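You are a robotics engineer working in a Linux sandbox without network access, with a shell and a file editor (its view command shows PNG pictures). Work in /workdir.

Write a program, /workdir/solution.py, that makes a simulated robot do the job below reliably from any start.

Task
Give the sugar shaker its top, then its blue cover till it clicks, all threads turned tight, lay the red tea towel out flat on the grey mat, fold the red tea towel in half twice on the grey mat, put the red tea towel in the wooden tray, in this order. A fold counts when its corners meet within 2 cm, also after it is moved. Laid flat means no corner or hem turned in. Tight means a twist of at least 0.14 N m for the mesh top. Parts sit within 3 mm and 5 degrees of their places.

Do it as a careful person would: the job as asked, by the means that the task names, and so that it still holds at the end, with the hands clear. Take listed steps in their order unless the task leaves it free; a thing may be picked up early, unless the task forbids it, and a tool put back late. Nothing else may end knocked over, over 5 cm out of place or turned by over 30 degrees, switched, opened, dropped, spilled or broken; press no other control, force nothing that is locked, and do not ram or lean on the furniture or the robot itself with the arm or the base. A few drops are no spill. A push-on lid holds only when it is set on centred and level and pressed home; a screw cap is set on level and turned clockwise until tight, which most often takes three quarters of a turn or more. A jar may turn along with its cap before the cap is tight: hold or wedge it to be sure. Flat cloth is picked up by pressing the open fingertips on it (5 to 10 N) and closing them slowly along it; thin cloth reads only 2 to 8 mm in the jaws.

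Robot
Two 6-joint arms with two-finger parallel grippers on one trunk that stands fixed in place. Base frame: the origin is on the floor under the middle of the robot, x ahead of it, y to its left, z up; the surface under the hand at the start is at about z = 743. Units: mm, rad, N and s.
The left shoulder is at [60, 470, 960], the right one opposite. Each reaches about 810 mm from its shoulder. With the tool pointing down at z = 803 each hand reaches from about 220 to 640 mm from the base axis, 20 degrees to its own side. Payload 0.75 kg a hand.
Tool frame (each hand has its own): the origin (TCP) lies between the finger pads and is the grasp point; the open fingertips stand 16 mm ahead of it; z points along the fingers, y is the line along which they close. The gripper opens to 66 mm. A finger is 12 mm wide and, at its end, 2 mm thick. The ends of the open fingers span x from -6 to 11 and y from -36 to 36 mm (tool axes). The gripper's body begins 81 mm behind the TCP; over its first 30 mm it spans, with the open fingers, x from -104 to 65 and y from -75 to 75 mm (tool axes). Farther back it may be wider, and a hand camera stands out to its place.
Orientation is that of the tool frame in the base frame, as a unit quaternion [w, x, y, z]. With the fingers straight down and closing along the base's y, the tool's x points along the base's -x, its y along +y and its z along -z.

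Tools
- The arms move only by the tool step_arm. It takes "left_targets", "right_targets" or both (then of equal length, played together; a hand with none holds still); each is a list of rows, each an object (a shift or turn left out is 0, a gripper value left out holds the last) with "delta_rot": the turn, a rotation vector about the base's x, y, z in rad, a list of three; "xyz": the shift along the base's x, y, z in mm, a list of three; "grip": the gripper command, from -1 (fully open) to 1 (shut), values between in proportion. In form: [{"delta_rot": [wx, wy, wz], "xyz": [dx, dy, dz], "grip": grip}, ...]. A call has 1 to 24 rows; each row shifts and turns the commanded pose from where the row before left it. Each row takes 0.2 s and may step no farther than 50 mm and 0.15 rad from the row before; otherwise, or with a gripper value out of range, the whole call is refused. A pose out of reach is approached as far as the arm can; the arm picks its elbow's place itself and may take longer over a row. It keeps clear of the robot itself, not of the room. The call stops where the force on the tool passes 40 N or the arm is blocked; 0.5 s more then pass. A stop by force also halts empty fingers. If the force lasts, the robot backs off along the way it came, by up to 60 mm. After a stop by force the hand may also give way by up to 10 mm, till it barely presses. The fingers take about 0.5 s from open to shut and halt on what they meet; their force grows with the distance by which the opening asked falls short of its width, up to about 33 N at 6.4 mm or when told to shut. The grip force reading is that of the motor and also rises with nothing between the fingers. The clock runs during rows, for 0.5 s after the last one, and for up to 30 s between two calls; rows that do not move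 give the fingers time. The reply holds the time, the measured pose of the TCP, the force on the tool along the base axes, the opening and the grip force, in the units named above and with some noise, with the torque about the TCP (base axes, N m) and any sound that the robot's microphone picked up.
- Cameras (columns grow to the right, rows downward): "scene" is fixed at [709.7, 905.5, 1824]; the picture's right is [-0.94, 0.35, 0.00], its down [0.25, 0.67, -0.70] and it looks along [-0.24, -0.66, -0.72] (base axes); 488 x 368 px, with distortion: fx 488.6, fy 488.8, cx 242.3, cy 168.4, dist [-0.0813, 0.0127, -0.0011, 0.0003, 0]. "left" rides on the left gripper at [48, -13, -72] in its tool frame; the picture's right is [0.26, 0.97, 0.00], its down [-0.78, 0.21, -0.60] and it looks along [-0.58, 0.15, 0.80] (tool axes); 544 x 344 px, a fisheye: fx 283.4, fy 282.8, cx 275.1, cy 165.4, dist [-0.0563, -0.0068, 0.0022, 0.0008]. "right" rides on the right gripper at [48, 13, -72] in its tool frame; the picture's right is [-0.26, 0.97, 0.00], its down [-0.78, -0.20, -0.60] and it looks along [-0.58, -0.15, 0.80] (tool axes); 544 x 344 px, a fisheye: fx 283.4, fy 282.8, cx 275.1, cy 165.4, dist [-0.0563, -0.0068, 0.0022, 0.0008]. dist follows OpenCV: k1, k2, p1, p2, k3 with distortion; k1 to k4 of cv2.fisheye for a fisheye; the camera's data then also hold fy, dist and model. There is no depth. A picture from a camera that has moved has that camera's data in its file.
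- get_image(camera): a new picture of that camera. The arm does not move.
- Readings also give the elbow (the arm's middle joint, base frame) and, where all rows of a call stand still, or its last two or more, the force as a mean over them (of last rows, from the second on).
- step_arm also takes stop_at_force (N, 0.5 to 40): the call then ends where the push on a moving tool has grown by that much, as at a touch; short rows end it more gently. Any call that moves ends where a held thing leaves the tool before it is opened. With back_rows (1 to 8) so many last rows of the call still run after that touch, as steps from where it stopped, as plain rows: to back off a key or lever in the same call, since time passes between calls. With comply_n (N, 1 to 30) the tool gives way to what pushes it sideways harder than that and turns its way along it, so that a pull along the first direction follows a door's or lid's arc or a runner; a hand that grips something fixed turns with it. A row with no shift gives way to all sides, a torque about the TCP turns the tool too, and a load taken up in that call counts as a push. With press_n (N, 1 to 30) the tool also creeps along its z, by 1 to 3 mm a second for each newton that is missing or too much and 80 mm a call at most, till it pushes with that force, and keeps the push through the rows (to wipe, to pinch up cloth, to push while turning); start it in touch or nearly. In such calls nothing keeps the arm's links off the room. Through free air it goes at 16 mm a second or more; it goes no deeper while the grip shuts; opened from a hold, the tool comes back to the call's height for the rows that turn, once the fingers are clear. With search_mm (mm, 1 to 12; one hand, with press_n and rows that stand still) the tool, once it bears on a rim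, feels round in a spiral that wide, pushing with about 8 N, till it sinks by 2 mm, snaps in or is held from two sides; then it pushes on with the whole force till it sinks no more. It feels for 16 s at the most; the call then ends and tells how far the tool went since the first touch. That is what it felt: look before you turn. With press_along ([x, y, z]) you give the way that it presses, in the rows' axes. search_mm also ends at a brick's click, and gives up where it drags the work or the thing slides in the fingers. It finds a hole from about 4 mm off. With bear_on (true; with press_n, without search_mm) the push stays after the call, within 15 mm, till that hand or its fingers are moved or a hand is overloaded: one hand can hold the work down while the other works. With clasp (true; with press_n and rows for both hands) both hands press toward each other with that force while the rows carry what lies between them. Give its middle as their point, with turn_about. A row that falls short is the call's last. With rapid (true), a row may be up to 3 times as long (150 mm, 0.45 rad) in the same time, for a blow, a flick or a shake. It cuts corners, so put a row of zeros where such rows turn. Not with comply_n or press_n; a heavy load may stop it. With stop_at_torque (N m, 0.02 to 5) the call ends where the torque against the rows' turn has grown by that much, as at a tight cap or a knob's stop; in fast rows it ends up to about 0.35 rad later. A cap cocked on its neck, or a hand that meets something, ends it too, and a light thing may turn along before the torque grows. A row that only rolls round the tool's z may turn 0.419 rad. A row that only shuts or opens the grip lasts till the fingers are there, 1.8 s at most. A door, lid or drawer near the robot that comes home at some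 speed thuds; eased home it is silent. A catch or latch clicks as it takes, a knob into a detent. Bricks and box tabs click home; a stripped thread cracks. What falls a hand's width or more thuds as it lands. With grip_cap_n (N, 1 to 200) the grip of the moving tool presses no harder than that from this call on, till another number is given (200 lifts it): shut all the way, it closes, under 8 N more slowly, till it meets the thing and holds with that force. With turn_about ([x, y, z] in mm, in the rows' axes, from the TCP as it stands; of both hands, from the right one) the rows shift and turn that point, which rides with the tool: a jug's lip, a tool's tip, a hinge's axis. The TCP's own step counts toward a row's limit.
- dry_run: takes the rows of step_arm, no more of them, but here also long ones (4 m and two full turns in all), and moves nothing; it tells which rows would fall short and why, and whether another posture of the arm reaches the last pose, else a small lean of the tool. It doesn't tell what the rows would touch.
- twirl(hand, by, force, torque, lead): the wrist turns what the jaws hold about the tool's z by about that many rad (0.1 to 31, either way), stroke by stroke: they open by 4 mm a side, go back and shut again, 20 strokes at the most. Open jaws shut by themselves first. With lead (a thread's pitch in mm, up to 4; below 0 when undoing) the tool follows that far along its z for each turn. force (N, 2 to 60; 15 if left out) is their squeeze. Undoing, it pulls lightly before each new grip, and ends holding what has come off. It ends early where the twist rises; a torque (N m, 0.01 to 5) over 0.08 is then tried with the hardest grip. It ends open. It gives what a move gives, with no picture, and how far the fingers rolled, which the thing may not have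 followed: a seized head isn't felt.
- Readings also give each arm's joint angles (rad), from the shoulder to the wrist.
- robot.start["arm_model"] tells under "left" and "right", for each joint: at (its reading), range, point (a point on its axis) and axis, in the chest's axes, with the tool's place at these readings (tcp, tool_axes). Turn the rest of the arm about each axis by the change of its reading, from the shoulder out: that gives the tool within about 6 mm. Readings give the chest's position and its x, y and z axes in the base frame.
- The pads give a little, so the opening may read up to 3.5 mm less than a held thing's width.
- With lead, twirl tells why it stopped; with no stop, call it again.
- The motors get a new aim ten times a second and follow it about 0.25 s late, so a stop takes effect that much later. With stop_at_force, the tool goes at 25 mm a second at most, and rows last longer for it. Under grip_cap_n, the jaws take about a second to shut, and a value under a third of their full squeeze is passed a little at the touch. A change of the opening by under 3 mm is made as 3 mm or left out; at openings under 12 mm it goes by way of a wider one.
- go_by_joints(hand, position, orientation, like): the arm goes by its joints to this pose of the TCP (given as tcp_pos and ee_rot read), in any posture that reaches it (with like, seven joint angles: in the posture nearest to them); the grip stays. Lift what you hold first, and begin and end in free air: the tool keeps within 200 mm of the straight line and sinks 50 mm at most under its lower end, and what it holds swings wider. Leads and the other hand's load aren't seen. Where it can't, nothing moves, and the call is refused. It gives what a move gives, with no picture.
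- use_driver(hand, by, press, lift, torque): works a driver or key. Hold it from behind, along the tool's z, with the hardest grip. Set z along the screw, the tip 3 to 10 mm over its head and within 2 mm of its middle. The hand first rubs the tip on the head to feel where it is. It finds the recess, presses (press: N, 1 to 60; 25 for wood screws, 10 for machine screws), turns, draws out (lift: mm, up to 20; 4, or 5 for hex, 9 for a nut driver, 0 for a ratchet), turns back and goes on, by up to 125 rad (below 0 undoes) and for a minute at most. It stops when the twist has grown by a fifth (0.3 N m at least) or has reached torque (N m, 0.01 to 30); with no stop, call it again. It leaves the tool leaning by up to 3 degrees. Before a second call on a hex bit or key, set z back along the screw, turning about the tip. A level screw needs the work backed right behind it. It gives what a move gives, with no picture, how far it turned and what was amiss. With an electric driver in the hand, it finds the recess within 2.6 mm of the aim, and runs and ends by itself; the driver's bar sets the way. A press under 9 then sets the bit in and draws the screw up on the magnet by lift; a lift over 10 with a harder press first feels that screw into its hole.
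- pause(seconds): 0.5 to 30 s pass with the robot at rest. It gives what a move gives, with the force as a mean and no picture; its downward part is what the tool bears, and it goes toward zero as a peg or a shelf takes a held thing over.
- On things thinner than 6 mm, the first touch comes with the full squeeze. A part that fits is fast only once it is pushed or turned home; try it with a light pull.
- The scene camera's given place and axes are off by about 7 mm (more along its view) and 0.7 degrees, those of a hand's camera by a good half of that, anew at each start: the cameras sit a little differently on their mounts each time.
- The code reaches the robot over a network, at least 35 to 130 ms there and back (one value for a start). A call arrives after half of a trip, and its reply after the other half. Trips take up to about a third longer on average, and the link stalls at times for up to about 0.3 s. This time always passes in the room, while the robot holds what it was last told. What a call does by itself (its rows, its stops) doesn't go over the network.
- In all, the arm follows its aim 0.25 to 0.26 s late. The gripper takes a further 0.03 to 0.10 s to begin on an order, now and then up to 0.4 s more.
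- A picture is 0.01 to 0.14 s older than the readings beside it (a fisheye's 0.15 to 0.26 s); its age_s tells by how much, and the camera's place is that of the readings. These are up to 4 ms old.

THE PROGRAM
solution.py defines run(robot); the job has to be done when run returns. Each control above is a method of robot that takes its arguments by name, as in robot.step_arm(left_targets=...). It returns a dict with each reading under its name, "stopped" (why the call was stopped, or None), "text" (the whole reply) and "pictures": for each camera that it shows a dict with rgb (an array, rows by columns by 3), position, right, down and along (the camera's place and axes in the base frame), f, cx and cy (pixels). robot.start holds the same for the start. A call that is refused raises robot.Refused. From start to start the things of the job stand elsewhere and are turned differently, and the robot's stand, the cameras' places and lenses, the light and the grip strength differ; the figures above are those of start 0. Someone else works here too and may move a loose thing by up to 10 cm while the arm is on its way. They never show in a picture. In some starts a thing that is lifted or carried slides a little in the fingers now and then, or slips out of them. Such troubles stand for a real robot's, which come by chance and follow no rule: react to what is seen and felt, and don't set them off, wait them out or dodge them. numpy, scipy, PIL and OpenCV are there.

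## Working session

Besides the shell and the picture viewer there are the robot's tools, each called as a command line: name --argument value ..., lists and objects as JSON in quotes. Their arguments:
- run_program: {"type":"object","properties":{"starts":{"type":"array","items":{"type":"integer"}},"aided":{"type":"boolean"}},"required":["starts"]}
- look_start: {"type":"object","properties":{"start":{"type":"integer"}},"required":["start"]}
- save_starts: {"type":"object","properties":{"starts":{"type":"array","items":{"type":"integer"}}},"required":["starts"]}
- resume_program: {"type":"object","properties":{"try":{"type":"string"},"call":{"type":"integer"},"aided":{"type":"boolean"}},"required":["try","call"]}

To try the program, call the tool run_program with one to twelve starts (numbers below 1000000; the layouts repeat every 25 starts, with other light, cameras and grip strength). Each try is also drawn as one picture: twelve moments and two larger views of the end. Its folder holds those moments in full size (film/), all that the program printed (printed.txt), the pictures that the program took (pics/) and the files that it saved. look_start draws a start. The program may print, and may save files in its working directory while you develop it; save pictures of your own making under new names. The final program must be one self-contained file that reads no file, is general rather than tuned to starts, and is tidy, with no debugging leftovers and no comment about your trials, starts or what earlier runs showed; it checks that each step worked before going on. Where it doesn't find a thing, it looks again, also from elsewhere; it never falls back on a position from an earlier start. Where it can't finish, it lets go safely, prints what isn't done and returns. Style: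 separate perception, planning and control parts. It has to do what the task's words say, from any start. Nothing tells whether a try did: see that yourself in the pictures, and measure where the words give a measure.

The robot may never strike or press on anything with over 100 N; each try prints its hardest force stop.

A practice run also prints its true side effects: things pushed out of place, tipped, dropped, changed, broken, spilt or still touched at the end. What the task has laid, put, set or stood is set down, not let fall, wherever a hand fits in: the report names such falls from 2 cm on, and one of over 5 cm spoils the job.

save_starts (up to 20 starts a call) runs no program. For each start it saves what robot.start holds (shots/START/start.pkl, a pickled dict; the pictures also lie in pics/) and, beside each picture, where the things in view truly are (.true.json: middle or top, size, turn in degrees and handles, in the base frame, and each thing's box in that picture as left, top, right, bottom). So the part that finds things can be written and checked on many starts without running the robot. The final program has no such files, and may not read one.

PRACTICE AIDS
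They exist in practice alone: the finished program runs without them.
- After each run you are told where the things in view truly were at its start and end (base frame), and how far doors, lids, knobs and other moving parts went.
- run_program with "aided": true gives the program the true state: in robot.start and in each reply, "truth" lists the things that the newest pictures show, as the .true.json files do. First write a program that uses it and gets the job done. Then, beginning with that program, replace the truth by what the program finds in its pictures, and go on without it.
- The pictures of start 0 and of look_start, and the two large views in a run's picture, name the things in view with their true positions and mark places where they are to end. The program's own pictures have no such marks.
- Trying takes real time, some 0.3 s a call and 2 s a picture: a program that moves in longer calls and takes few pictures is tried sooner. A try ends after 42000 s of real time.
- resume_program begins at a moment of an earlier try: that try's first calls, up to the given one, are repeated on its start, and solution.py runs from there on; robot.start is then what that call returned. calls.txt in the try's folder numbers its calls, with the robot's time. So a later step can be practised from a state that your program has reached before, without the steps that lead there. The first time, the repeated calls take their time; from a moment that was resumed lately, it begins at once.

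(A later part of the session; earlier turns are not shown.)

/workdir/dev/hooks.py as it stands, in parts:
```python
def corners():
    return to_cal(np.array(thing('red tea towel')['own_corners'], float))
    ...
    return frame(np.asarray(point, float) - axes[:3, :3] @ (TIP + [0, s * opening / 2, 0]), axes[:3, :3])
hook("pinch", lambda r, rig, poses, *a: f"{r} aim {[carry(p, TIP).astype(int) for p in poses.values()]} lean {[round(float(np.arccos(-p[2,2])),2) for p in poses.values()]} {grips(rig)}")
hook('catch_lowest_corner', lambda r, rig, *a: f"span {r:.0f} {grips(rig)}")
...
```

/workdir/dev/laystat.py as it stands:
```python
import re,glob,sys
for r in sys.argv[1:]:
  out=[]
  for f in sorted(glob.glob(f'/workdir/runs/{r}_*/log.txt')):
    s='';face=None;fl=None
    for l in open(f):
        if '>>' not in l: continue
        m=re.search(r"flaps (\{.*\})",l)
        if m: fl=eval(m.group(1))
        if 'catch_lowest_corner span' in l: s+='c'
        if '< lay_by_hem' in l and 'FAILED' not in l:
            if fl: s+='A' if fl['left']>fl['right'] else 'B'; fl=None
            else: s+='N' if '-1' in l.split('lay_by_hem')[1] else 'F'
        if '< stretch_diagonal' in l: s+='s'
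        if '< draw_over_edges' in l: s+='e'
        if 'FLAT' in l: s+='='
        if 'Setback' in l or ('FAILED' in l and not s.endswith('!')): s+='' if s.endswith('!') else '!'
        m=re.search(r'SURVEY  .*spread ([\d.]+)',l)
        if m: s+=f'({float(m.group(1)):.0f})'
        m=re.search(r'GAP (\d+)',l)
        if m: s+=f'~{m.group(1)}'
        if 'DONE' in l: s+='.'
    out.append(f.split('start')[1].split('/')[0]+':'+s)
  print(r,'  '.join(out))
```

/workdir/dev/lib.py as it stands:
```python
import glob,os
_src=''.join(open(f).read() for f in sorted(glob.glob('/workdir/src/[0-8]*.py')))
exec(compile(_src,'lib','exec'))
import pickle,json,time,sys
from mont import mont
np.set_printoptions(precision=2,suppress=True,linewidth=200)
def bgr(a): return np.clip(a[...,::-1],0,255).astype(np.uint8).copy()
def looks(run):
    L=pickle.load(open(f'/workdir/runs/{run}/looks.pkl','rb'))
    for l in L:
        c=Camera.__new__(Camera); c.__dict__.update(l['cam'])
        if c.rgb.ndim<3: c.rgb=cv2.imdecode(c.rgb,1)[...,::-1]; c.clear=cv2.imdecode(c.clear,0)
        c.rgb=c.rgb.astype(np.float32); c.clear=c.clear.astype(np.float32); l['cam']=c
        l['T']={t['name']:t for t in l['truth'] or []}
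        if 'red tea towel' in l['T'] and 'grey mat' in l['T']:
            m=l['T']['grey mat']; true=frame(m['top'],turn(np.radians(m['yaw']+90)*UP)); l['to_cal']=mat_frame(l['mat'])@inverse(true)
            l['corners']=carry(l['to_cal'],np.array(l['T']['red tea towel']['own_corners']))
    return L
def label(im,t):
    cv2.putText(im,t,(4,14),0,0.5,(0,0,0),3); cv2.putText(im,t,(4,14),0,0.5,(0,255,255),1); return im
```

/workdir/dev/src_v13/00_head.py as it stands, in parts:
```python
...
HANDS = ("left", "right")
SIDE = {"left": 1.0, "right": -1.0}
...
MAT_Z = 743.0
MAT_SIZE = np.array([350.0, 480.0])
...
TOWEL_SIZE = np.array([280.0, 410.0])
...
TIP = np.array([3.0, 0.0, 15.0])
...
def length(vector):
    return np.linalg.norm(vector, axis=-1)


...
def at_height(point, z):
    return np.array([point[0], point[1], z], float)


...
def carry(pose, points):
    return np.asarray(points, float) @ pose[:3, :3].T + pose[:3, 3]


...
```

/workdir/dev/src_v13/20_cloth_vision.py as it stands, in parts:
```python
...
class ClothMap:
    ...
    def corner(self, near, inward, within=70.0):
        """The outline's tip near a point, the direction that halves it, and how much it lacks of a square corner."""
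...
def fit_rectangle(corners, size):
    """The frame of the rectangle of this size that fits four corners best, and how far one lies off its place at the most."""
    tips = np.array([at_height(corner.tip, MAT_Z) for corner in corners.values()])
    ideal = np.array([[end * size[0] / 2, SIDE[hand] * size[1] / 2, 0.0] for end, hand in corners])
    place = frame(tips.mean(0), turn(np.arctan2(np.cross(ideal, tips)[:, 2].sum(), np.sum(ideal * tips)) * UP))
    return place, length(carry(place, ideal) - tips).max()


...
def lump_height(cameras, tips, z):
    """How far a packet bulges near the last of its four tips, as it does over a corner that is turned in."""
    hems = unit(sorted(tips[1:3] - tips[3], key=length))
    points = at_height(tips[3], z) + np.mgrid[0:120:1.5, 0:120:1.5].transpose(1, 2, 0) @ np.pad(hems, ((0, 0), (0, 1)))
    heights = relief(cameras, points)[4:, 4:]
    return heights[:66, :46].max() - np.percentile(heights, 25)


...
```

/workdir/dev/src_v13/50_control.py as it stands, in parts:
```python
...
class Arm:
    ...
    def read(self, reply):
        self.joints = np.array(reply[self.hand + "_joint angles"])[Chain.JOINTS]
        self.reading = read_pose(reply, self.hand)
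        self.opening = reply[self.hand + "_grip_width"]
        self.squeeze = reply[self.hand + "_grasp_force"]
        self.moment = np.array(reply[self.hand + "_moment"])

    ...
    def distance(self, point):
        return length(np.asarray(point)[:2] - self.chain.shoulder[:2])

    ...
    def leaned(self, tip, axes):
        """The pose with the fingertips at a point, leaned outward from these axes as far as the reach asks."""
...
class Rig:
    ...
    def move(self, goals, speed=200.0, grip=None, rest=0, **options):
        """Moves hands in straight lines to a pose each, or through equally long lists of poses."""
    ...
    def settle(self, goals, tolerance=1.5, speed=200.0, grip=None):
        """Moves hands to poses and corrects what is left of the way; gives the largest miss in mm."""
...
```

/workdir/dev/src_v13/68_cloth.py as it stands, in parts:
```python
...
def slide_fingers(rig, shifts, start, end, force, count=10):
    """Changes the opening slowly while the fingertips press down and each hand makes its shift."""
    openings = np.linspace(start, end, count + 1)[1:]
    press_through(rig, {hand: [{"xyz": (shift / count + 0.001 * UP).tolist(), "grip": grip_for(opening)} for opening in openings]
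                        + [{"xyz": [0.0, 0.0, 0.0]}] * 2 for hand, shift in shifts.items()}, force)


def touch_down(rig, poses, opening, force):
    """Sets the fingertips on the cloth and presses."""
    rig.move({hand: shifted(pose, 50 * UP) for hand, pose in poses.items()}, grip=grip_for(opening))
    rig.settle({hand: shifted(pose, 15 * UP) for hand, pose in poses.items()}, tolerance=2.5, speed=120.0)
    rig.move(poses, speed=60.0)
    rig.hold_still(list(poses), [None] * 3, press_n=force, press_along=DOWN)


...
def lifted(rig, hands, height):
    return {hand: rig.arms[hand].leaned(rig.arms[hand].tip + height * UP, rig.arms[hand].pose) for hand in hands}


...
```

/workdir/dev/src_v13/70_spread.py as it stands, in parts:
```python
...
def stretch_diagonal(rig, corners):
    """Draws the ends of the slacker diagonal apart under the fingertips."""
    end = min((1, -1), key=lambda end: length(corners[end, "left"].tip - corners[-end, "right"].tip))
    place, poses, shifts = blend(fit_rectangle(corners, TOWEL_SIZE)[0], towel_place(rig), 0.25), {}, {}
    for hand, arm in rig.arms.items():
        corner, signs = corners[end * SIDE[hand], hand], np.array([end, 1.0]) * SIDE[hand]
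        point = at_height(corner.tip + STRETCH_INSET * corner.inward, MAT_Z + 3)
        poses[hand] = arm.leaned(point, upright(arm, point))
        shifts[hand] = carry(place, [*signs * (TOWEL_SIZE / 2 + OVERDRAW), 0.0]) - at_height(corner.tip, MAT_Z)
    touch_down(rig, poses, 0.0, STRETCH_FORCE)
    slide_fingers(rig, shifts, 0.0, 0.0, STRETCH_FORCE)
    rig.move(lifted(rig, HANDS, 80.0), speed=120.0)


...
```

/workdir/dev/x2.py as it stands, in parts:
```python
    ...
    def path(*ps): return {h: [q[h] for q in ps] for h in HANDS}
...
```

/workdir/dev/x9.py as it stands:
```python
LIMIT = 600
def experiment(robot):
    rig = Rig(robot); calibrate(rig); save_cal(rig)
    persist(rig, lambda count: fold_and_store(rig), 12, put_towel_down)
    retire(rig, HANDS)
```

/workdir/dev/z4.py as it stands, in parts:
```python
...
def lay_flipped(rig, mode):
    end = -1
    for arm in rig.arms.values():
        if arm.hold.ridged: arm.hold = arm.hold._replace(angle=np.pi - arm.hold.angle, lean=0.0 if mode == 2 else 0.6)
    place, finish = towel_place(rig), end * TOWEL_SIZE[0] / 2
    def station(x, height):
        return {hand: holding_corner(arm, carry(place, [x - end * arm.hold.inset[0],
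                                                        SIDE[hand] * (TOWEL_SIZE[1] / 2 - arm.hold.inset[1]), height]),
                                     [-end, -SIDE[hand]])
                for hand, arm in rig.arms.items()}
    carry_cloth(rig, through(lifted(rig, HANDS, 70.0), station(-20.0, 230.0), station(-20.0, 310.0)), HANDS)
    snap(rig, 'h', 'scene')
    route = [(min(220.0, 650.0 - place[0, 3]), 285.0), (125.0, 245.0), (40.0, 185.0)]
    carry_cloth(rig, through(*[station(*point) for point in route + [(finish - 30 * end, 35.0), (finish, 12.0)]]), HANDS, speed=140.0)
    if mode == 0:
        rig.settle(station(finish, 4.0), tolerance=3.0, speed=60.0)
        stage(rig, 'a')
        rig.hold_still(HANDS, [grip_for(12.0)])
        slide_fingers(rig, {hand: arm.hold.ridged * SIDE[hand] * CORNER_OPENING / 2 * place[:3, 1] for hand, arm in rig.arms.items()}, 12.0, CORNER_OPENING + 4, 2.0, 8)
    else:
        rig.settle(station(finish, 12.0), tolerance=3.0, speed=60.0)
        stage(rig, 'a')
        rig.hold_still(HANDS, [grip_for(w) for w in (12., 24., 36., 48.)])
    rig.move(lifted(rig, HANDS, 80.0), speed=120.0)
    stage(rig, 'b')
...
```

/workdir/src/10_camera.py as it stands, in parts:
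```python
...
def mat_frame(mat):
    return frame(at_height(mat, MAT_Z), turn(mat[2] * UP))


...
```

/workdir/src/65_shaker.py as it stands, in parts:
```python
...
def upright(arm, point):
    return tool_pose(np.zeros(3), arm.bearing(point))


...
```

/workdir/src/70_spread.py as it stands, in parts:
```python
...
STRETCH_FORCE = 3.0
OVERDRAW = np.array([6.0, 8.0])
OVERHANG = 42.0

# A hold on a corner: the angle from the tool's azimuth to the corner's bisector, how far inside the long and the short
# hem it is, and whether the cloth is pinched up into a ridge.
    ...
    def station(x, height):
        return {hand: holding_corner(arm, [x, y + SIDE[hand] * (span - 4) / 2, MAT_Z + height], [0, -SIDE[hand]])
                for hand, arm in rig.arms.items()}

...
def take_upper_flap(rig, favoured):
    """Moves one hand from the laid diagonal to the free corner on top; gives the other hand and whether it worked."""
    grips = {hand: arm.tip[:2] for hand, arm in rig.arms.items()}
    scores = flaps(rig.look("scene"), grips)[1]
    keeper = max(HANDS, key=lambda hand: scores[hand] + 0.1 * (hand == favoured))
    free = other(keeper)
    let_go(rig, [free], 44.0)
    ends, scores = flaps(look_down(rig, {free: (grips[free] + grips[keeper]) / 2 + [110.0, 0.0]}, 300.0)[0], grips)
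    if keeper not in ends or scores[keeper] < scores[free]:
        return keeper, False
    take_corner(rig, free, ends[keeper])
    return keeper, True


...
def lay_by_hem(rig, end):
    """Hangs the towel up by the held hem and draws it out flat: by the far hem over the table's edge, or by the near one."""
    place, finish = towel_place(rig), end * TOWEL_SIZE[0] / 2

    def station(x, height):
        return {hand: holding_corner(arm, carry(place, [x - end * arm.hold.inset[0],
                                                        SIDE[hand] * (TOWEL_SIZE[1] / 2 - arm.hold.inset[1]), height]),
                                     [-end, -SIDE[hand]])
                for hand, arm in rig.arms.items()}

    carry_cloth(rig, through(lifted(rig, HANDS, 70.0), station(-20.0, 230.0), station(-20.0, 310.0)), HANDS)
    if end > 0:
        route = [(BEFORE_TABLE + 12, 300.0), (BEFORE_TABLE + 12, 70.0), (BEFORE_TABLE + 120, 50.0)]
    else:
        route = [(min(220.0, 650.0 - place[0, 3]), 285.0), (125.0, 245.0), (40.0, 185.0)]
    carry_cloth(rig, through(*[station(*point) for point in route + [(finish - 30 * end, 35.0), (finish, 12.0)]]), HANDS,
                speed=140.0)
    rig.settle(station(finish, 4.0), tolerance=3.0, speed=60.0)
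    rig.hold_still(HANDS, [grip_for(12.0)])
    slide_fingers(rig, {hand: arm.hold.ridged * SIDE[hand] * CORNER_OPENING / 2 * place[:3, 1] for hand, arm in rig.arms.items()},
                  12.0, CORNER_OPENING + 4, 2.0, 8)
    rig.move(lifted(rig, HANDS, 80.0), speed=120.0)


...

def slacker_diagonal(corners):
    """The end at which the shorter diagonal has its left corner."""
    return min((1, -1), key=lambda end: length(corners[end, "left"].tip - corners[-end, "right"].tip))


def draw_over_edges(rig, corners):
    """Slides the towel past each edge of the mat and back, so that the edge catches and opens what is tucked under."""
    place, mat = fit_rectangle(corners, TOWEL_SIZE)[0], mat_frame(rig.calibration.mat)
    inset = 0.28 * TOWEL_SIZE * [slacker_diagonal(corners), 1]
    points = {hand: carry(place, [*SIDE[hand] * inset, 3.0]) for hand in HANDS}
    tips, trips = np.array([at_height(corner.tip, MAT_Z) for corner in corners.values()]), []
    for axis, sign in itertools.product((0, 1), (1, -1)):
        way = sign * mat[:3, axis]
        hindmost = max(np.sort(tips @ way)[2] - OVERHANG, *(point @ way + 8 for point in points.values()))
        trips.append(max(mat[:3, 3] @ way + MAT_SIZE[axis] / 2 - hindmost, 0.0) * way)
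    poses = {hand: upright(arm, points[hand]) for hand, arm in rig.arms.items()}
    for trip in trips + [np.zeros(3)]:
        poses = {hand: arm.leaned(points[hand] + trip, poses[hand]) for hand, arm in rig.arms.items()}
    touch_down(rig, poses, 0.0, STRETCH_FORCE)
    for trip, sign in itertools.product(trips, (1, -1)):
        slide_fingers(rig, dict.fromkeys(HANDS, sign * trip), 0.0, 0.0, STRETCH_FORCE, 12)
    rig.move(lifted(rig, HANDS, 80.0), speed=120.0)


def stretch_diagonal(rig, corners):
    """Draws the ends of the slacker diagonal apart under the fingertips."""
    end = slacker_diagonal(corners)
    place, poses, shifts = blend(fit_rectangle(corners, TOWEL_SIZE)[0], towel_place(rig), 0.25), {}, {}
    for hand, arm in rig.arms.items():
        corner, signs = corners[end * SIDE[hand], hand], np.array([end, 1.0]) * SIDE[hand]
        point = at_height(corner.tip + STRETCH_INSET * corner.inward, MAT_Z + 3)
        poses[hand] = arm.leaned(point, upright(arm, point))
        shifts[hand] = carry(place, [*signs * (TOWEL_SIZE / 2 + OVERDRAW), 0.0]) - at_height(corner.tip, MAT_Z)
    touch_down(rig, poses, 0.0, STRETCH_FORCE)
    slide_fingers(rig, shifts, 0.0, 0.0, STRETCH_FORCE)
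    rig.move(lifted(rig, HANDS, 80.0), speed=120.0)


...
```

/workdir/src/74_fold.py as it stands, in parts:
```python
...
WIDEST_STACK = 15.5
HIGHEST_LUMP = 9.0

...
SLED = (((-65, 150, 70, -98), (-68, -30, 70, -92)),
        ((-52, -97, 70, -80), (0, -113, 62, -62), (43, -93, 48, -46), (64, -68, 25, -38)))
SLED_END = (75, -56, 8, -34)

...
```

```bash
cd /workdir && python3 - <<'EOF'
import sys,re; sys.path.insert(0,'dev'); from ed import sub
s=open('src/70_spread.py').read()
a=s.index('def slacker_diagonal'); b=s.index('def stretch_diagonal')
s=s[:a]+'''def draw_over_edges(rig, corners):
    """Slides the towel past each edge of the mat and back, so that the edge catches and opens what is tucked under."""
    place, mat = fit_rectangle(corners, TOWEL_SIZE)[0], mat_frame(rig.calibration.mat)
    points = {hand: carry(place, [0.0, 0.3 * SIDE[hand] * TOWEL_SIZE[1], 3.0]) for hand in HANDS}
    tips, trips = np.array([at_height(corner.tip, MAT_Z) for corner in corners.values()]), []
    for axis, sign in itertools.product((0, 1), (1, -1)):
        way = sign * mat[:3, axis]
        hindmost = max(np.sort(tips @ way)[2] - OVERHANG, *(point @ way + 8 for point in points.values()))
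        steps = [step for step in np.arange(0.0, mat[:3, 3] @ way + MAT_SIZE[axis] / 2 - hindmost, 2.0)
                 if all(arm.distance(points[hand] + step * way) < FARTHEST_TOUCH for hand, arm in rig.arms.items())]
        trips.append(max(steps, default=0.0) * way)
    poses = {hand: upright(arm, points[hand]) for hand, arm in rig.arms.items()}
    for trip in trips + [np.zeros(3)]:
        poses = {hand: arm.leaned(points[hand] + trip, poses[hand]) for hand, arm in rig.arms.items()}
    touch_down(rig, poses, 0.0, STRETCH_FORCE)
    for trip, sign in itertools.product(trips, (1, -1)):
        slide_fingers(rig, dict.fromkeys(HANDS, sign * trip), 0.0, 0.0, STRETCH_FORCE, 12)
    rig.move(lifted(rig, HANDS, 80.0), speed=120.0)


'''+s[b:]
open('src/70_spread.py','w').write(s)
sub('src/70_spread.py','    end = slacker_diagonal(corners)\n','''    end = min((1, -1), key=lambda end: length(corners[end, "left"].tip - corners[-end, "right"].tip))\n''')
sub('src/70_spread.py','OVERHANG = 42.0\n','OVERHANG = 42.0\nFARTHEST_TOUCH = 705.0\n')
sub('src/70_spread.py','scores[keeper] < scores[free]:','scores[keeper] < max(scores[free], 0.2):')
sub('src/70_spread.py','''    rig.settle(station(finish, 4.0), tolerance=3.0, speed=60.0)
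''','''    rig.settle(station(finish, 12.0), tolerance=3.0, speed=60.0)
    rig.move(station(finish, 4.0), speed=60.0)
''')
sub('src/20_cloth_vision.py','heights[:66, :46].max() - np.percentile(heights, 25)','heights[:66, :46].mean() - np.percentile(heights, 25)')
sub('src/20_cloth_vision.py','How far a packet bulges near','How far a packet bulges on average near')
sub('src/74_fold.py','HIGHEST_LUMP = 9.0','HIGHEST_LUMP = 4.5')
sub('src/74_fold.py','(43, -93, 48, -46), (64, -68, 25, -38)))','(37, -93, 48, -46), (56, -68, 25, -38)))')
sub('src/74_fold.py','(75, -56, 8, -34)','(66, -56, 8, -34)')
sub('dev/hooks.py','''f"{r} aim {[carry(p, TIP).astype(int) for p in poses.values()]} lean {[round(float(np.arccos(-p[2,2])),2) for p in poses.values()]}''','''f"{r} aim {[carry(p, TIP).astype(int) for p in poses.values() if p is not None]} lean {[round(float(np.arccos(-p[2,2])),2) for p in poses.values() if p is not None]}''')
sub('dev/x9.py','600','800')
EOF
dev/build.sh hooks hooks2 x9
```

```text
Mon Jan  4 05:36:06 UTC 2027
```

run_program --starts '[225,226,227,228,229,230,231,232,233,234,235,263]' --aided true

```text
start 225: the program ran to its end; ended at 519 s after 309 calls; force stops 0; side effects: none; picture: runs/085_start225/film.png
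truly, at the start (base frame, mm): shaker can middle [610.0, -385.0, 781.0], turned -101.0 degrees; mesh top middle [704.0, -457.0, 750.0], turned -82.0 degrees; blue cover middle [725.0, 241.0, 746.0], turned -55.0 degrees; red tea towel middle [428.0, 341.0, 762.0], its own corners [[390.0, 315.0, 742.0], [424.0, 227.0, 741.0], [496.0, 242.0, 770.0], [512.0, 443.0, 741.0]], 26% lying open; grey mat top [443.0, -60.0, 743.0], turned -90.0 degrees; linen tray top [399.0, -454.0, 745.0], turned -86.0 degrees; tea towel middle [68.0, 948.0, 913.0], its own corners [[-46.0, 781.0, 911.0], [-41.0, 783.0, 913.0], [-42.0, 790.0, 914.0], [-42.0, 794.0, 916.0]], 26% lying open; wooden tray middle [399.0, -454.0, 752.0], turned -86.0 degrees
truly, at the end (base frame, mm): shaker can middle [610.0, -385.0, 781.0], turned -101.0 degrees; mesh top middle [704.0, -457.0, 750.0], turned -82.0 degrees; blue cover middle [725.0, 241.0, 746.0], turned -55.0 degrees; red tea towel middle [427.0, -470.0, 751.0], its own corners [[350.0, -388.0, 752.0], [343.0, -392.0, 750.0], [343.0, -384.0, 748.0], [343.0, -385.0, 746.0]], 24% lying open; grey mat top [443.0, -60.0, 743.0], turned -90.0 degrees; linen tray top [399.0, -454.0, 745.0], turned -86.0 degrees; wooden tray middle [399.0, -454.0, 752.0], turned -86.0 degrees

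start 226: the program ran to its end; ended at 633 s after 398 calls; force stops 0; side effects: none; picture: runs/085_start226/film.png
truly, at the start (base frame, mm): shaker can middle [684.0, -273.0, 781.0], turned -67.0 degrees; mesh top middle [651.0, -395.0, 750.0], turned -125.0 degrees; blue cover middle [712.0, 242.0, 746.0], turned -71.0 degrees; red tea towel middle [428.0, 441.0, 762.0], its own corners [[390.0, 415.0, 742.0], [424.0, 327.0, 741.0], [496.0, 342.0, 770.0], [512.0, 543.0, 741.0]], 26% lying open; grey mat top [443.0, 40.0, 743.0], turned -90.0 degrees; linen tray top [411.0, -356.0, 745.0], turned -89.0 degrees; tea towel middle [68.0, 1048.0, 913.0], its own corners [[-46.0, 881.0, 911.0], [-41.0, 883.0, 913.0], [-42.0, 890.0, 914.0], [-42.0, 894.0, 916.0]], 26% lying open
truly, at the end (base frame, mm): shaker can middle [684.0, -273.0, 781.0], turned -67.0 degrees; mesh top middle [651.0, -395.0, 750.0], turned -125.0 degrees; blue cover middle [712.0, 242.0, 746.0], turned -71.0 degrees; red tea towel middle [419.0, -360.0, 749.0], its own corners [[330.0, -285.0, 746.0], [328.0, -283.0, 748.0], [330.0, -282.0, 749.0], [331.0, -281.0, 750.0]], 26% lying open; grey mat top [443.0, 40.0, 743.0], turned -90.0 degrees; linen tray top [413.0, -357.0, 745.0], turned -89.0 degrees; wooden tray middle [413.0, -357.0, 752.0], turned -89.0 degrees

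start 227: the program ran to its end; ended at 658 s after 391 calls; force stops 0; side effects: none; picture: runs/085_start227/film.png
truly, at the start (base frame, mm): shaker can middle [715.0, -313.0, 781.0], turned -80.0 degrees; mesh top middle [632.0, -449.0, 750.0], turned -73.0 degrees; blue cover middle [704.0, 203.0, 746.0], turned -128.0 degrees; red tea towel middle [428.0, 341.0, 762.0], its own corners [[390.0, 316.0, 742.0], [424.0, 228.0, 741.0], [496.0, 242.0, 770.0], [512.0, 443.0, 741.0]], 26% lying open; grey mat top [443.0, -60.0, 743.0], turned -90.0 degrees; linen tray top [414.0, -475.0, 745.0], turned -89.0 degrees; wooden tray middle [414.0, -475.0, 752.0], turned -89.0 degrees
truly, at the end (base frame, mm): shaker can middle [715.0, -313.0, 781.0], turned -80.0 degrees; mesh top middle [632.0, -449.0, 750.0], turned -73.0 degrees; blue cover middle [704.0, 203.0, 746.0], turned -128.0 degrees; red tea towel middle [440.0, -478.0, 751.0], its own corners [[368.0, -393.0, 746.0], [365.0, -392.0, 748.0], [359.0, -391.0, 749.0], [361.0, -390.0, 750.0]], 25% lying open; grey mat top [443.0, -60.0, 743.0], turned -90.0 degrees; linen tray top [414.0, -475.0, 745.0], turned -89.0 degrees; wooden tray middle [414.0, -475.0, 752.0], turned -89.0 degrees

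start 228: the program ran to its end; ended at 801 s after 475 calls; force stops 0; side effects: red towel is still touched; picture: runs/085_start228/film.png
truly, at the start (base frame, mm): shaker can middle [628.0, -388.0, 781.0], turned -90.0 degrees; mesh top middle [660.0, -479.0, 750.0], turned -121.0 degrees; blue cover middle [702.0, 242.0, 746.0], turned -70.0 degrees; red tea towel middle [428.0, 341.0, 762.0], its own corners [[390.0, 316.0, 742.0], [424.0, 228.0, 741.0], [496.0, 242.0, 770.0], [512.0, 443.0, 741.0]], 26% lying open; grey mat top [443.0, -60.0, 743.0], turned -90.0 degrees; linen tray top [422.0, -446.0, 745.0], turned -89.0 degrees; tea towel middle [68.0, 948.0, 913.0], its own corners [[-46.0, 781.0, 911.0], [-41.0, 783.0, 913.0], [-42.0, 790.0, 914.0], [-42.0, 794.0, 916.0]], 26% lying open; wooden tray middle [422.0, -446.0, 752.0], turned -89.0 degrees
truly, at the end (base frame, mm): shaker can middle [628.0, -388.0, 781.0], turned -90.0 degrees; mesh top middle [660.0, -479.0, 750.0], turned -121.0 degrees; blue cover middle [702.0, 242.0, 746.0], turned -70.0 degrees; red tea towel middle [372.0, -398.0, 770.0], its own corners [[402.0, -297.0, 759.0], [401.0, -300.0, 749.0], [404.0, -300.0, 745.0], [405.0, -300.0, 744.0]], 22% lying open; grey mat top [443.0, -60.0, 743.0], turned -90.0 degrees; linen tray top [422.0, -446.0, 745.0], turned -89.0 degrees; wooden tray middle [422.0, -446.0, 752.0], turned -89.0 degrees
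EXC KeyboardInterrupt('time')

start 229: the program ran to its end; ended at 540 s after 336 calls; force stops 1, the hardest at 40 N; side effects: none; picture: runs/085_start229/film.png
truly, at the start (base frame, mm): shaker can middle [657.0, -384.0, 781.0], turned -100.0 degrees; mesh top middle [618.0, -460.0, 750.0], turned -96.0 degrees; blue cover middle [580.0, 264.0, 746.0], turned -94.0 degrees; red tea towel middle [428.0, 341.0, 762.0], its own corners [[390.0, 315.0, 742.0], [424.0, 227.0, 741.0], [496.0, 242.0, 770.0], [512.0, 443.0, 741.0]], 26% lying open; grey mat top [443.0, -60.0, 743.0], turned -90.0 degrees; linen tray top [414.0, -473.0, 745.0], turned -92.0 degrees; tea towel middle [68.0, 948.0, 913.0], its own corners [[-46.0, 781.0, 911.0], [-41.0, 783.0, 913.0], [-42.0, 790.0, 914.0], [-42.0, 794.0, 916.0]], 26% lying open; wooden tray middle [414.0, -473.0, 752.0], turned -92.0 degrees
truly, at the end (base frame, mm): shaker can middle [657.0, -384.0, 781.0], turned -100.0 degrees; mesh top middle [618.0, -460.0, 750.0], turned -96.0 degrees; blue cover middle [580.0, 264.0, 746.0], turned -94.0 degrees; red tea towel middle [424.0, -471.0, 749.0], its own corners [[352.0, -379.0, 756.0], [350.0, -378.0, 750.0], [352.0, -380.0, 748.0], [349.0, -379.0, 746.0]], 26% lying open; grey mat top [443.0, -60.0, 743.0], turned -90.0 degrees; linen tray top [414.0, -473.0, 745.0], turned -92.0 degrees; wooden tray middle [414.0, -473.0, 752.0], turned -92.0 degrees

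start 230: the program ran to its end; ended at 622 s after 378 calls; force stops 0; side effects: none; picture: runs/085_start230/film.png
truly, at the start (base frame, mm): shaker can middle [658.0, -365.0, 781.0], turned -97.0 degrees; mesh top middle [626.0, -484.0, 750.0], turned -113.0 degrees; blue cover middle [661.0, 194.0, 746.0], turned -85.0 degrees; red tea towel middle [428.0, 341.0, 762.0], its own corners [[390.0, 315.0, 742.0], [424.0, 227.0, 741.0], [496.0, 242.0, 770.0], [512.0, 443.0, 741.0]], 26% lying open; grey mat top [443.0, -60.0, 743.0], turned -90.0 degrees; linen tray top [414.0, -457.0, 745.0], turned -94.0 degrees; tea towel middle [68.0, 948.0, 913.0], its own corners [[-46.0, 781.0, 911.0], [-41.0, 783.0, 913.0], [-42.0, 790.0, 914.0], [-42.0, 794.0, 916.0]], 26% lying open; wooden tray middle [414.0, -457.0, 752.0], turned -94.0 degrees
truly, at the end (base frame, mm): shaker can middle [658.0, -365.0, 781.0], turned -97.0 degrees; mesh top middle [626.0, -484.0, 750.0], turned -113.0 degrees; blue cover middle [661.0, 194.0, 746.0], turned -85.0 degrees; red tea towel middle [427.0, -451.0, 749.0], its own corners [[367.0, -352.0, 746.0], [368.0, -352.0, 748.0], [357.0, -353.0, 750.0], [363.0, -350.0, 750.0]], 26% lying open; grey mat top [443.0, -60.0, 743.0], turned -90.0 degrees; linen tray top [414.0, -457.0, 745.0], turned -94.0 degrees; wooden tray middle [414.0, -457.0, 752.0], turned -94.0 degrees

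start 231: the program ran to its end; ended at 416 s after 257 calls; force stops 0; side effects: none; picture: runs/085_start231/film.png
truly, at the start (base frame, mm): shaker can middle [650.0, -357.0, 781.0], turned -68.0 degrees; mesh top middle [637.0, -458.0, 750.0], turned -71.0 degrees; blue cover middle [563.0, 267.0, 746.0], turned -122.0 degrees; red tea towel middle [428.0, 341.0, 762.0], its own corners [[390.0, 315.0, 742.0], [424.0, 227.0, 741.0], [496.0, 242.0, 770.0], [512.0, 443.0, 741.0]], 26% lying open; grey mat top [443.0, -60.0, 743.0], turned -90.0 degrees; linen tray top [409.0, -456.0, 745.0], turned -93.0 degrees; tea towel middle [68.0, 948.0, 913.0], its own corners [[-46.0, 781.0, 911.0], [-41.0, 783.0, 913.0], [-42.0, 790.0, 914.0], [-42.0, 794.0, 916.0]], 26% lying open
truly, at the end (base frame, mm): shaker can middle [650.0, -357.0, 781.0], turned -68.0 degrees; mesh top middle [637.0, -458.0, 750.0], turned -71.0 degrees; blue cover middle [563.0, 267.0, 746.0], turned -122.0 degrees; red tea towel middle [390.0, -473.0, 751.0], its own corners [[292.0, -412.0, 751.0], [303.0, -407.0, 751.0], [294.0, -399.0, 746.0], [294.0, -399.0, 748.0]], 25% lying open; grey mat top [443.0, -60.0, 743.0], turned -90.0 degrees; linen tray top [409.0, -456.0, 745.0], turned -93.0 degrees; wooden tray middle [409.0, -456.0, 752.0], turned -93.0 degrees

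start 232: the program ran to its end; ended at 800 s after 468 calls; force stops 0; side effects: none; picture: runs/085_start232/film.png
truly, at the start (base frame, mm): shaker can middle [717.0, -346.0, 781.0], turned -123.0 degrees; mesh top middle [654.0, -431.0, 750.0], turned -84.0 degrees; blue cover middle [570.0, 300.0, 746.0], turned -76.0 degrees; red tea towel middle [428.0, 341.0, 762.0], its own corners [[390.0, 316.0, 742.0], [424.0, 228.0, 741.0], [496.0, 242.0, 770.0], [512.0, 443.0, 741.0]], 26% lying open; grey mat top [443.0, -60.0, 743.0], turned -90.0 degrees; linen tray top [402.0, -469.0, 745.0], turned -86.0 degrees; wooden tray middle [402.0, -469.0, 752.0], turned -86.0 degrees
truly, at the end (base frame, mm): shaker can middle [717.0, -346.0, 781.0], turned -123.0 degrees; mesh top middle [654.0, -431.0, 750.0], turned -84.0 degrees; blue cover middle [570.0, 300.0, 746.0], turned -76.0 degrees; red tea towel middle [424.0, -42.0, 745.0], its own corners [[282.0, -244.0, 744.0], [559.0, -245.0, 744.0], [573.0, 155.0, 745.0], [308.0, 169.0, 746.0]], 95% lying open; grey mat top [443.0, -60.0, 743.0], turned -90.0 degrees; linen tray top [402.0, -469.0, 745.0], turned -86.0 degrees; wooden tray middle [402.0, -469.0, 752.0], turned -86.0 degrees
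EXC KeyboardInterrupt('time')

start 233: the program ran to its end; ended at 801 s after 491 calls; force stops 0; side effects: none; picture: runs/085_start233/film.png
truly, at the start (base frame, mm): shaker can middle [701.0, -293.0, 781.0], turned -64.0 degrees; mesh top middle [610.0, -383.0, 750.0], turned -90.0 degrees; blue cover middle [600.0, 270.0, 746.0], turned -71.0 degrees; red tea towel middle [428.0, 341.0, 762.0], its own corners [[390.0, 315.0, 742.0], [424.0, 227.0, 741.0], [496.0, 242.0, 770.0], [512.0, 443.0, 741.0]], 26% lying open; grey mat top [443.0, -60.0, 743.0], turned -90.0 degrees; linen tray top [403.0, -449.0, 745.0], turned -90.0 degrees; wooden tray middle [403.0, -449.0, 752.0], turned -90.0 degrees; tea towel middle [68.0, 948.0, 913.0], its own corners [[-46.0, 781.0, 911.0], [-41.0, 783.0, 913.0], [-42.0, 790.0, 914.0], [-42.0, 794.0, 916.0]], 26% lying open
truly, at the end (base frame, mm): shaker can middle [701.0, -293.0, 781.0], turned -64.0 degrees; mesh top middle [610.0, -383.0, 750.0], turned -90.0 degrees; blue cover middle [600.0, 270.0, 746.0], turned -71.0 degrees; red tea towel middle [412.0, -449.0, 749.0], its own corners [[335.0, -362.0, 746.0], [334.0, -361.0, 748.0], [323.0, -370.0, 749.0], [329.0, -367.0, 750.0]], 27% lying open; grey mat top [443.0, -60.0, 743.0], turned -90.0 degrees; linen tray top [403.0, -449.0, 745.0], turned -90.0 degrees; wooden tray middle [403.0, -449.0, 752.0], turned -90.0 degrees
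EXC KeyboardInterrupt('time')

start 234: the program ran to its end; ended at 337 s after 214 calls; force stops 0; side effects: none; picture: runs/085_start234/film.png
truly, at the start (base frame, mm): shaker can middle [617.0, -393.0, 781.0], turned -74.0 degrees; mesh top middle [700.0, -420.0, 750.0], turned -77.0 degrees; blue cover middle [665.0, 281.0, 746.0], turned -110.0 degrees; red tea towel middle [428.0, 341.0, 762.0], its own corners [[390.0, 315.0, 742.0], [424.0, 227.0, 741.0], [496.0, 242.0, 770.0], [512.0, 443.0, 741.0]], 26% lying open; grey mat top [443.0, -60.0, 743.0], turned -90.0 degrees; linen tray top [403.0, -433.0, 745.0], turned -90.0 degrees; tea towel middle [68.0, 948.0, 913.0], its own corners [[-46.0, 781.0, 911.0], [-41.0, 783.0, 913.0], [-42.0, 790.0, 914.0], [-42.0, 794.0, 916.0]], 26% lying open; wooden tray middle [403.0, -433.0, 752.0], turned -90.0 degrees
truly, at the end (base frame, mm): shaker can middle [617.0, -393.0, 781.0], turned -74.0 degrees; mesh top middle [700.0, -420.0, 750.0], turned -77.0 degrees; blue cover middle [665.0, 281.0, 746.0], turned -110.0 degrees; red tea towel middle [411.0, -429.0, 748.0], its own corners [[338.0, -346.0, 751.0], [331.0, -345.0, 750.0], [326.0, -343.0, 747.0], [329.0, -343.0, 746.0]], 27% lying open; grey mat top [443.0, -60.0, 743.0], turned -90.0 degrees; linen tray top [407.0, -435.0, 745.0], turned -90.0 degrees; wooden tray middle [407.0, -435.0, 752.0], turned -90.0 degrees

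start 235: the program ran to its end; ended at 324 s after 207 calls; force stops 0; side effects: none; picture: runs/085_start235/film.png
truly, at the start (base frame, mm): shaker can middle [689.0, -367.0, 781.0], turned -113.0 degrees; mesh top middle [706.0, -465.0, 750.0], turned -90.0 degrees; blue cover middle [607.0, 295.0, 746.0], turned -61.0 degrees; red tea towel middle [428.0, 341.0, 762.0], its own corners [[390.0, 315.0, 742.0], [424.0, 227.0, 741.0], [496.0, 242.0, 770.0], [512.0, 443.0, 741.0]], 26% lying open; grey mat top [443.0, -60.0, 743.0], turned -90.0 degrees; linen tray top [408.0, -473.0, 745.0], turned -100.0 degrees; wooden tray middle [408.0, -473.0, 752.0], turned -100.0 degrees
truly, at the end (base frame, mm): shaker can middle [689.0, -367.0, 781.0], turned -113.0 degrees; mesh top middle [706.0, -465.0, 750.0], turned -90.0 degrees; blue cover middle [607.0, 295.0, 746.0], turned -61.0 degrees; red tea towel middle [419.0, -481.0, 750.0], its own corners [[338.0, -395.0, 748.0], [339.0, -392.0, 750.0], [343.0, -392.0, 746.0], [344.0, -393.0, 748.0]], 25% lying open; grey mat top [443.0, -60.0, 743.0], turned -90.0 degrees; linen tray top [412.0, -474.0, 745.0], turned -99.0 degrees; wooden tray middle [412.0, -474.0, 752.0], turned -99.0 degrees

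start 263: the program ran to its end; ended at 372 s after 225 calls; force stops 0; side effects: none; picture: runs/085_start263/film.png
truly, at the start (base frame, mm): shaker can middle [654.0, -432.0, 781.0], turned -89.0 degrees; mesh top middle [772.0, -417.0, 750.0], turned -102.0 degrees; blue cover middle [660.0, 257.0, 746.0], turned -61.0 degrees; red tea towel middle [478.0, 291.0, 762.0], its own corners [[440.0, 265.0, 742.0], [474.0, 177.0, 741.0], [546.0, 192.0, 770.0], [562.0, 393.0, 741.0]], 26% lying open; grey mat top [493.0, -110.0, 743.0], turned -90.0 degrees; linen tray top [463.0, -532.0, 745.0], turned -91.0 degrees; tea towel middle [118.0, 898.0, 913.0], its own corners [[4.0, 731.0, 911.0], [9.0, 733.0, 913.0], [8.0, 740.0, 914.0], [8.0, 744.0, 916.0]], 26% lying open; wooden tray middle [463.0, -532.0, 752.0], turned -91.0 degrees
truly, at the end (base frame, mm): shaker can middle [654.0, -432.0, 781.0], turned -89.0 degrees; mesh top middle [772.0, -417.0, 750.0], turned -102.0 degrees; blue cover middle [660.0, 257.0, 746.0], turned -61.0 degrees; red tea towel middle [461.0, -539.0, 750.0], its own corners [[372.0, -470.0, 753.0], [374.0, -466.0, 753.0], [369.0, -459.0, 749.0], [384.0, -475.0, 747.0]], 26% lying open; grey mat top [493.0, -110.0, 743.0], turned -90.0 degrees; linen tray top [463.0, -533.0, 745.0], turned -91.0 degrees; wooden tray middle [463.0, -533.0, 752.0], turned -91.0 degrees; tea towel middle [118.0, 898.0, 913.0], its own corners [[4.0, 731.0, 911.0], [9.0, 733.0, 913.0], [8.0, 740.0, 914.0], [8.0, 744.0, 916.0]], 26% lying open
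```

```bash
cd /workdir/dev && cat > st.sh <<'EOF'
#!/bin/bash
cd /workdir/dev
python3 laystat.py $1; python3 foldstat.py $1; timeout 500 python3 tuckstat.py $1 2>&1 | cut -c1-700; grep -h PRINT ../runs/$1*/log.txt | sed 's/.*PRINT//' | sort | uniq -c
EOF
chmod +x st.sh; ./st.sh 085
```

```text
085 225:ccAeseseN=(10)~11(10)~8.  226:ccAs=(14)~5!(22)ccBes=(7)~10(6)~4.  227:ccBes=(18)~20!ccAs=(11)~10(10)~3.  228:ccAes=(15)~8!ccA!(413)ccAs=(9)~4  229:ccA!(387)ccAes=(11)~13(10)~4.  230:ccB=(15)~19!cccA=(13)~10(11)~8.  231:ccccB=(13)~15(14)~12.  232:ccAFeseseFesss=(67)~7!(66)ccA  233:c!(307)ccBe=(14)~19!cccA=(17)~15(15)~17!  234:ccA=(12)~4(13)~10.  235:ccBs=(7)~10(6)~2.  263:ccBes=(25)~12(22)~8.
0123 085_225 R[-4,-2] L[-6,-1] | [8,-3] [2,-5] [5,1] s9.9 g11 | [7,-3] [0,-7] [0,1] s9.7 g8 DONE
0123 085_226 R[-4,-3] L[-1,-4] | [-3,4] [-6,-7] [1,4] s13.7 g5 X t is turned in
0123 085_228 R[-3,0] L[-2,-1] | [1,-1] [-1,-15] [2,0] s15.3 g8 X t is turned in
0123 085_228 R[-3,-1] L[-4,0] | [6,1] [3,-3] [3,0] s9.3 g4
0123 085_229 R[-4,2] L[-3,3] | [7,-4] [6,-6] [2,-3] s11.4 g13 | [3,0] [1,1] [3,-1] s10.4 g4 DONE
0123 085_232 R[-5,-3] L[0,0] | [-7,-47] [-11,-64] [-1,2] s67.0 g7 X t is turned in
0123 085_234 R[-2,-4] L[-2,-4] | [10,0] [8,-6] [1,4] s12.4 g4 | [9,-3] [2,-2] [-3,0] s13.0 g10 DONE
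1032 085_227 R[-3,0] L[-2,-1] | [6,2] [-8,13] [4,1] s17.9 g20 X rs do not meet
1032 085_230 R[-10,3] L[-2,1] | [8,-5] [-1,7] [2,-1] s15.3 g19 X rs do not meet
1032 085_231 R[-4,4] L[-3,-1] | [1,-4] [-6,6] [4,1] s13.0 g15 | [9,-8] [-2,-13] [0,0] s14.1 g12 DONE
1032 085_233 R[-3,1] L[-3,1] | [5,-3] [-4,8] [3,0] s14.4 g19 X rs do not meet
1032 085_235 R[-3,1] L[-2,2] | [4,3] [-1,5] [2,-1] s6.8 g10 | [-4,0] [-5,-3] [1,-1] s6.3 g2 DONE
1032 085_263 R[-2,-1] L[12,17] | [4,0] [-3,5] [-13,-16] s24.6 g12 | [5,-7] [3,-11] [15,-16] s22.0 g8 DONE
3210 085_226 R[-6,-4] L[-2,-3] | [6,1] [4,4] [2,3] s7.3 g10 | [1,4] [0,3] [-2,2] s5.7 g4 DONE
3210 085_227 R[-5,-1] L[-1,-2] | [5,6] [2,10] [1,3] s10.6 g10 | [-7,3] [-9,2] [-3,1] s9.7 g3 DONE
3210 085_230 R[-5,1] L[-1,2] | [6,5] [0,11] [1,-2] s13.2 g10 | [-4,2] [-10,-1] [1,0] s11.2 g8 DONE
3210 085_233 R[-6,-1] L[-1,0] | [0,7] [-8,15] [1,1] s17.0 g15 | [-6,-5] [-12,-8] [-1,1] s14.7 g17 X rs do not meet
085 225 A[Fl2u15 b7]33 e[Fr1u68 b10]58 s25 e22 s[Nl3? z10 b7]14 e17 N4 = 
085 226 A10 s5 = ! B13 e22 s4 = 
085 227 B22 e13 s3 = ! A8 s5 = 
085 228 A18 e11 s3 = ! ! A11 s3 = 
085 229 A16 e11 s4 = 
085 230 B5 = ! A7 = 
085 231 B5 = 
085 232 A66 F[Fl2? z5 b8]45 e45 s19 e19 s21 e15 F[Fl2u23 b-2][Nr0u16 b3]31 e14 s6 s5 s3 = ! 
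085 233 B13 e7 = ! A4 = ! 
085 234 A5 = 
085 235 B9 s4 = 
085 263 B[Fl3o19 b5]29 e11 s3 = 
      3  Setback: the folded towel bulges as over a corner that is turned in
      4  Setback: the folded towel's corners do not meet
      2  Setback: the towel did not open
      1  Setback: the towel slipped out of the fingers
```

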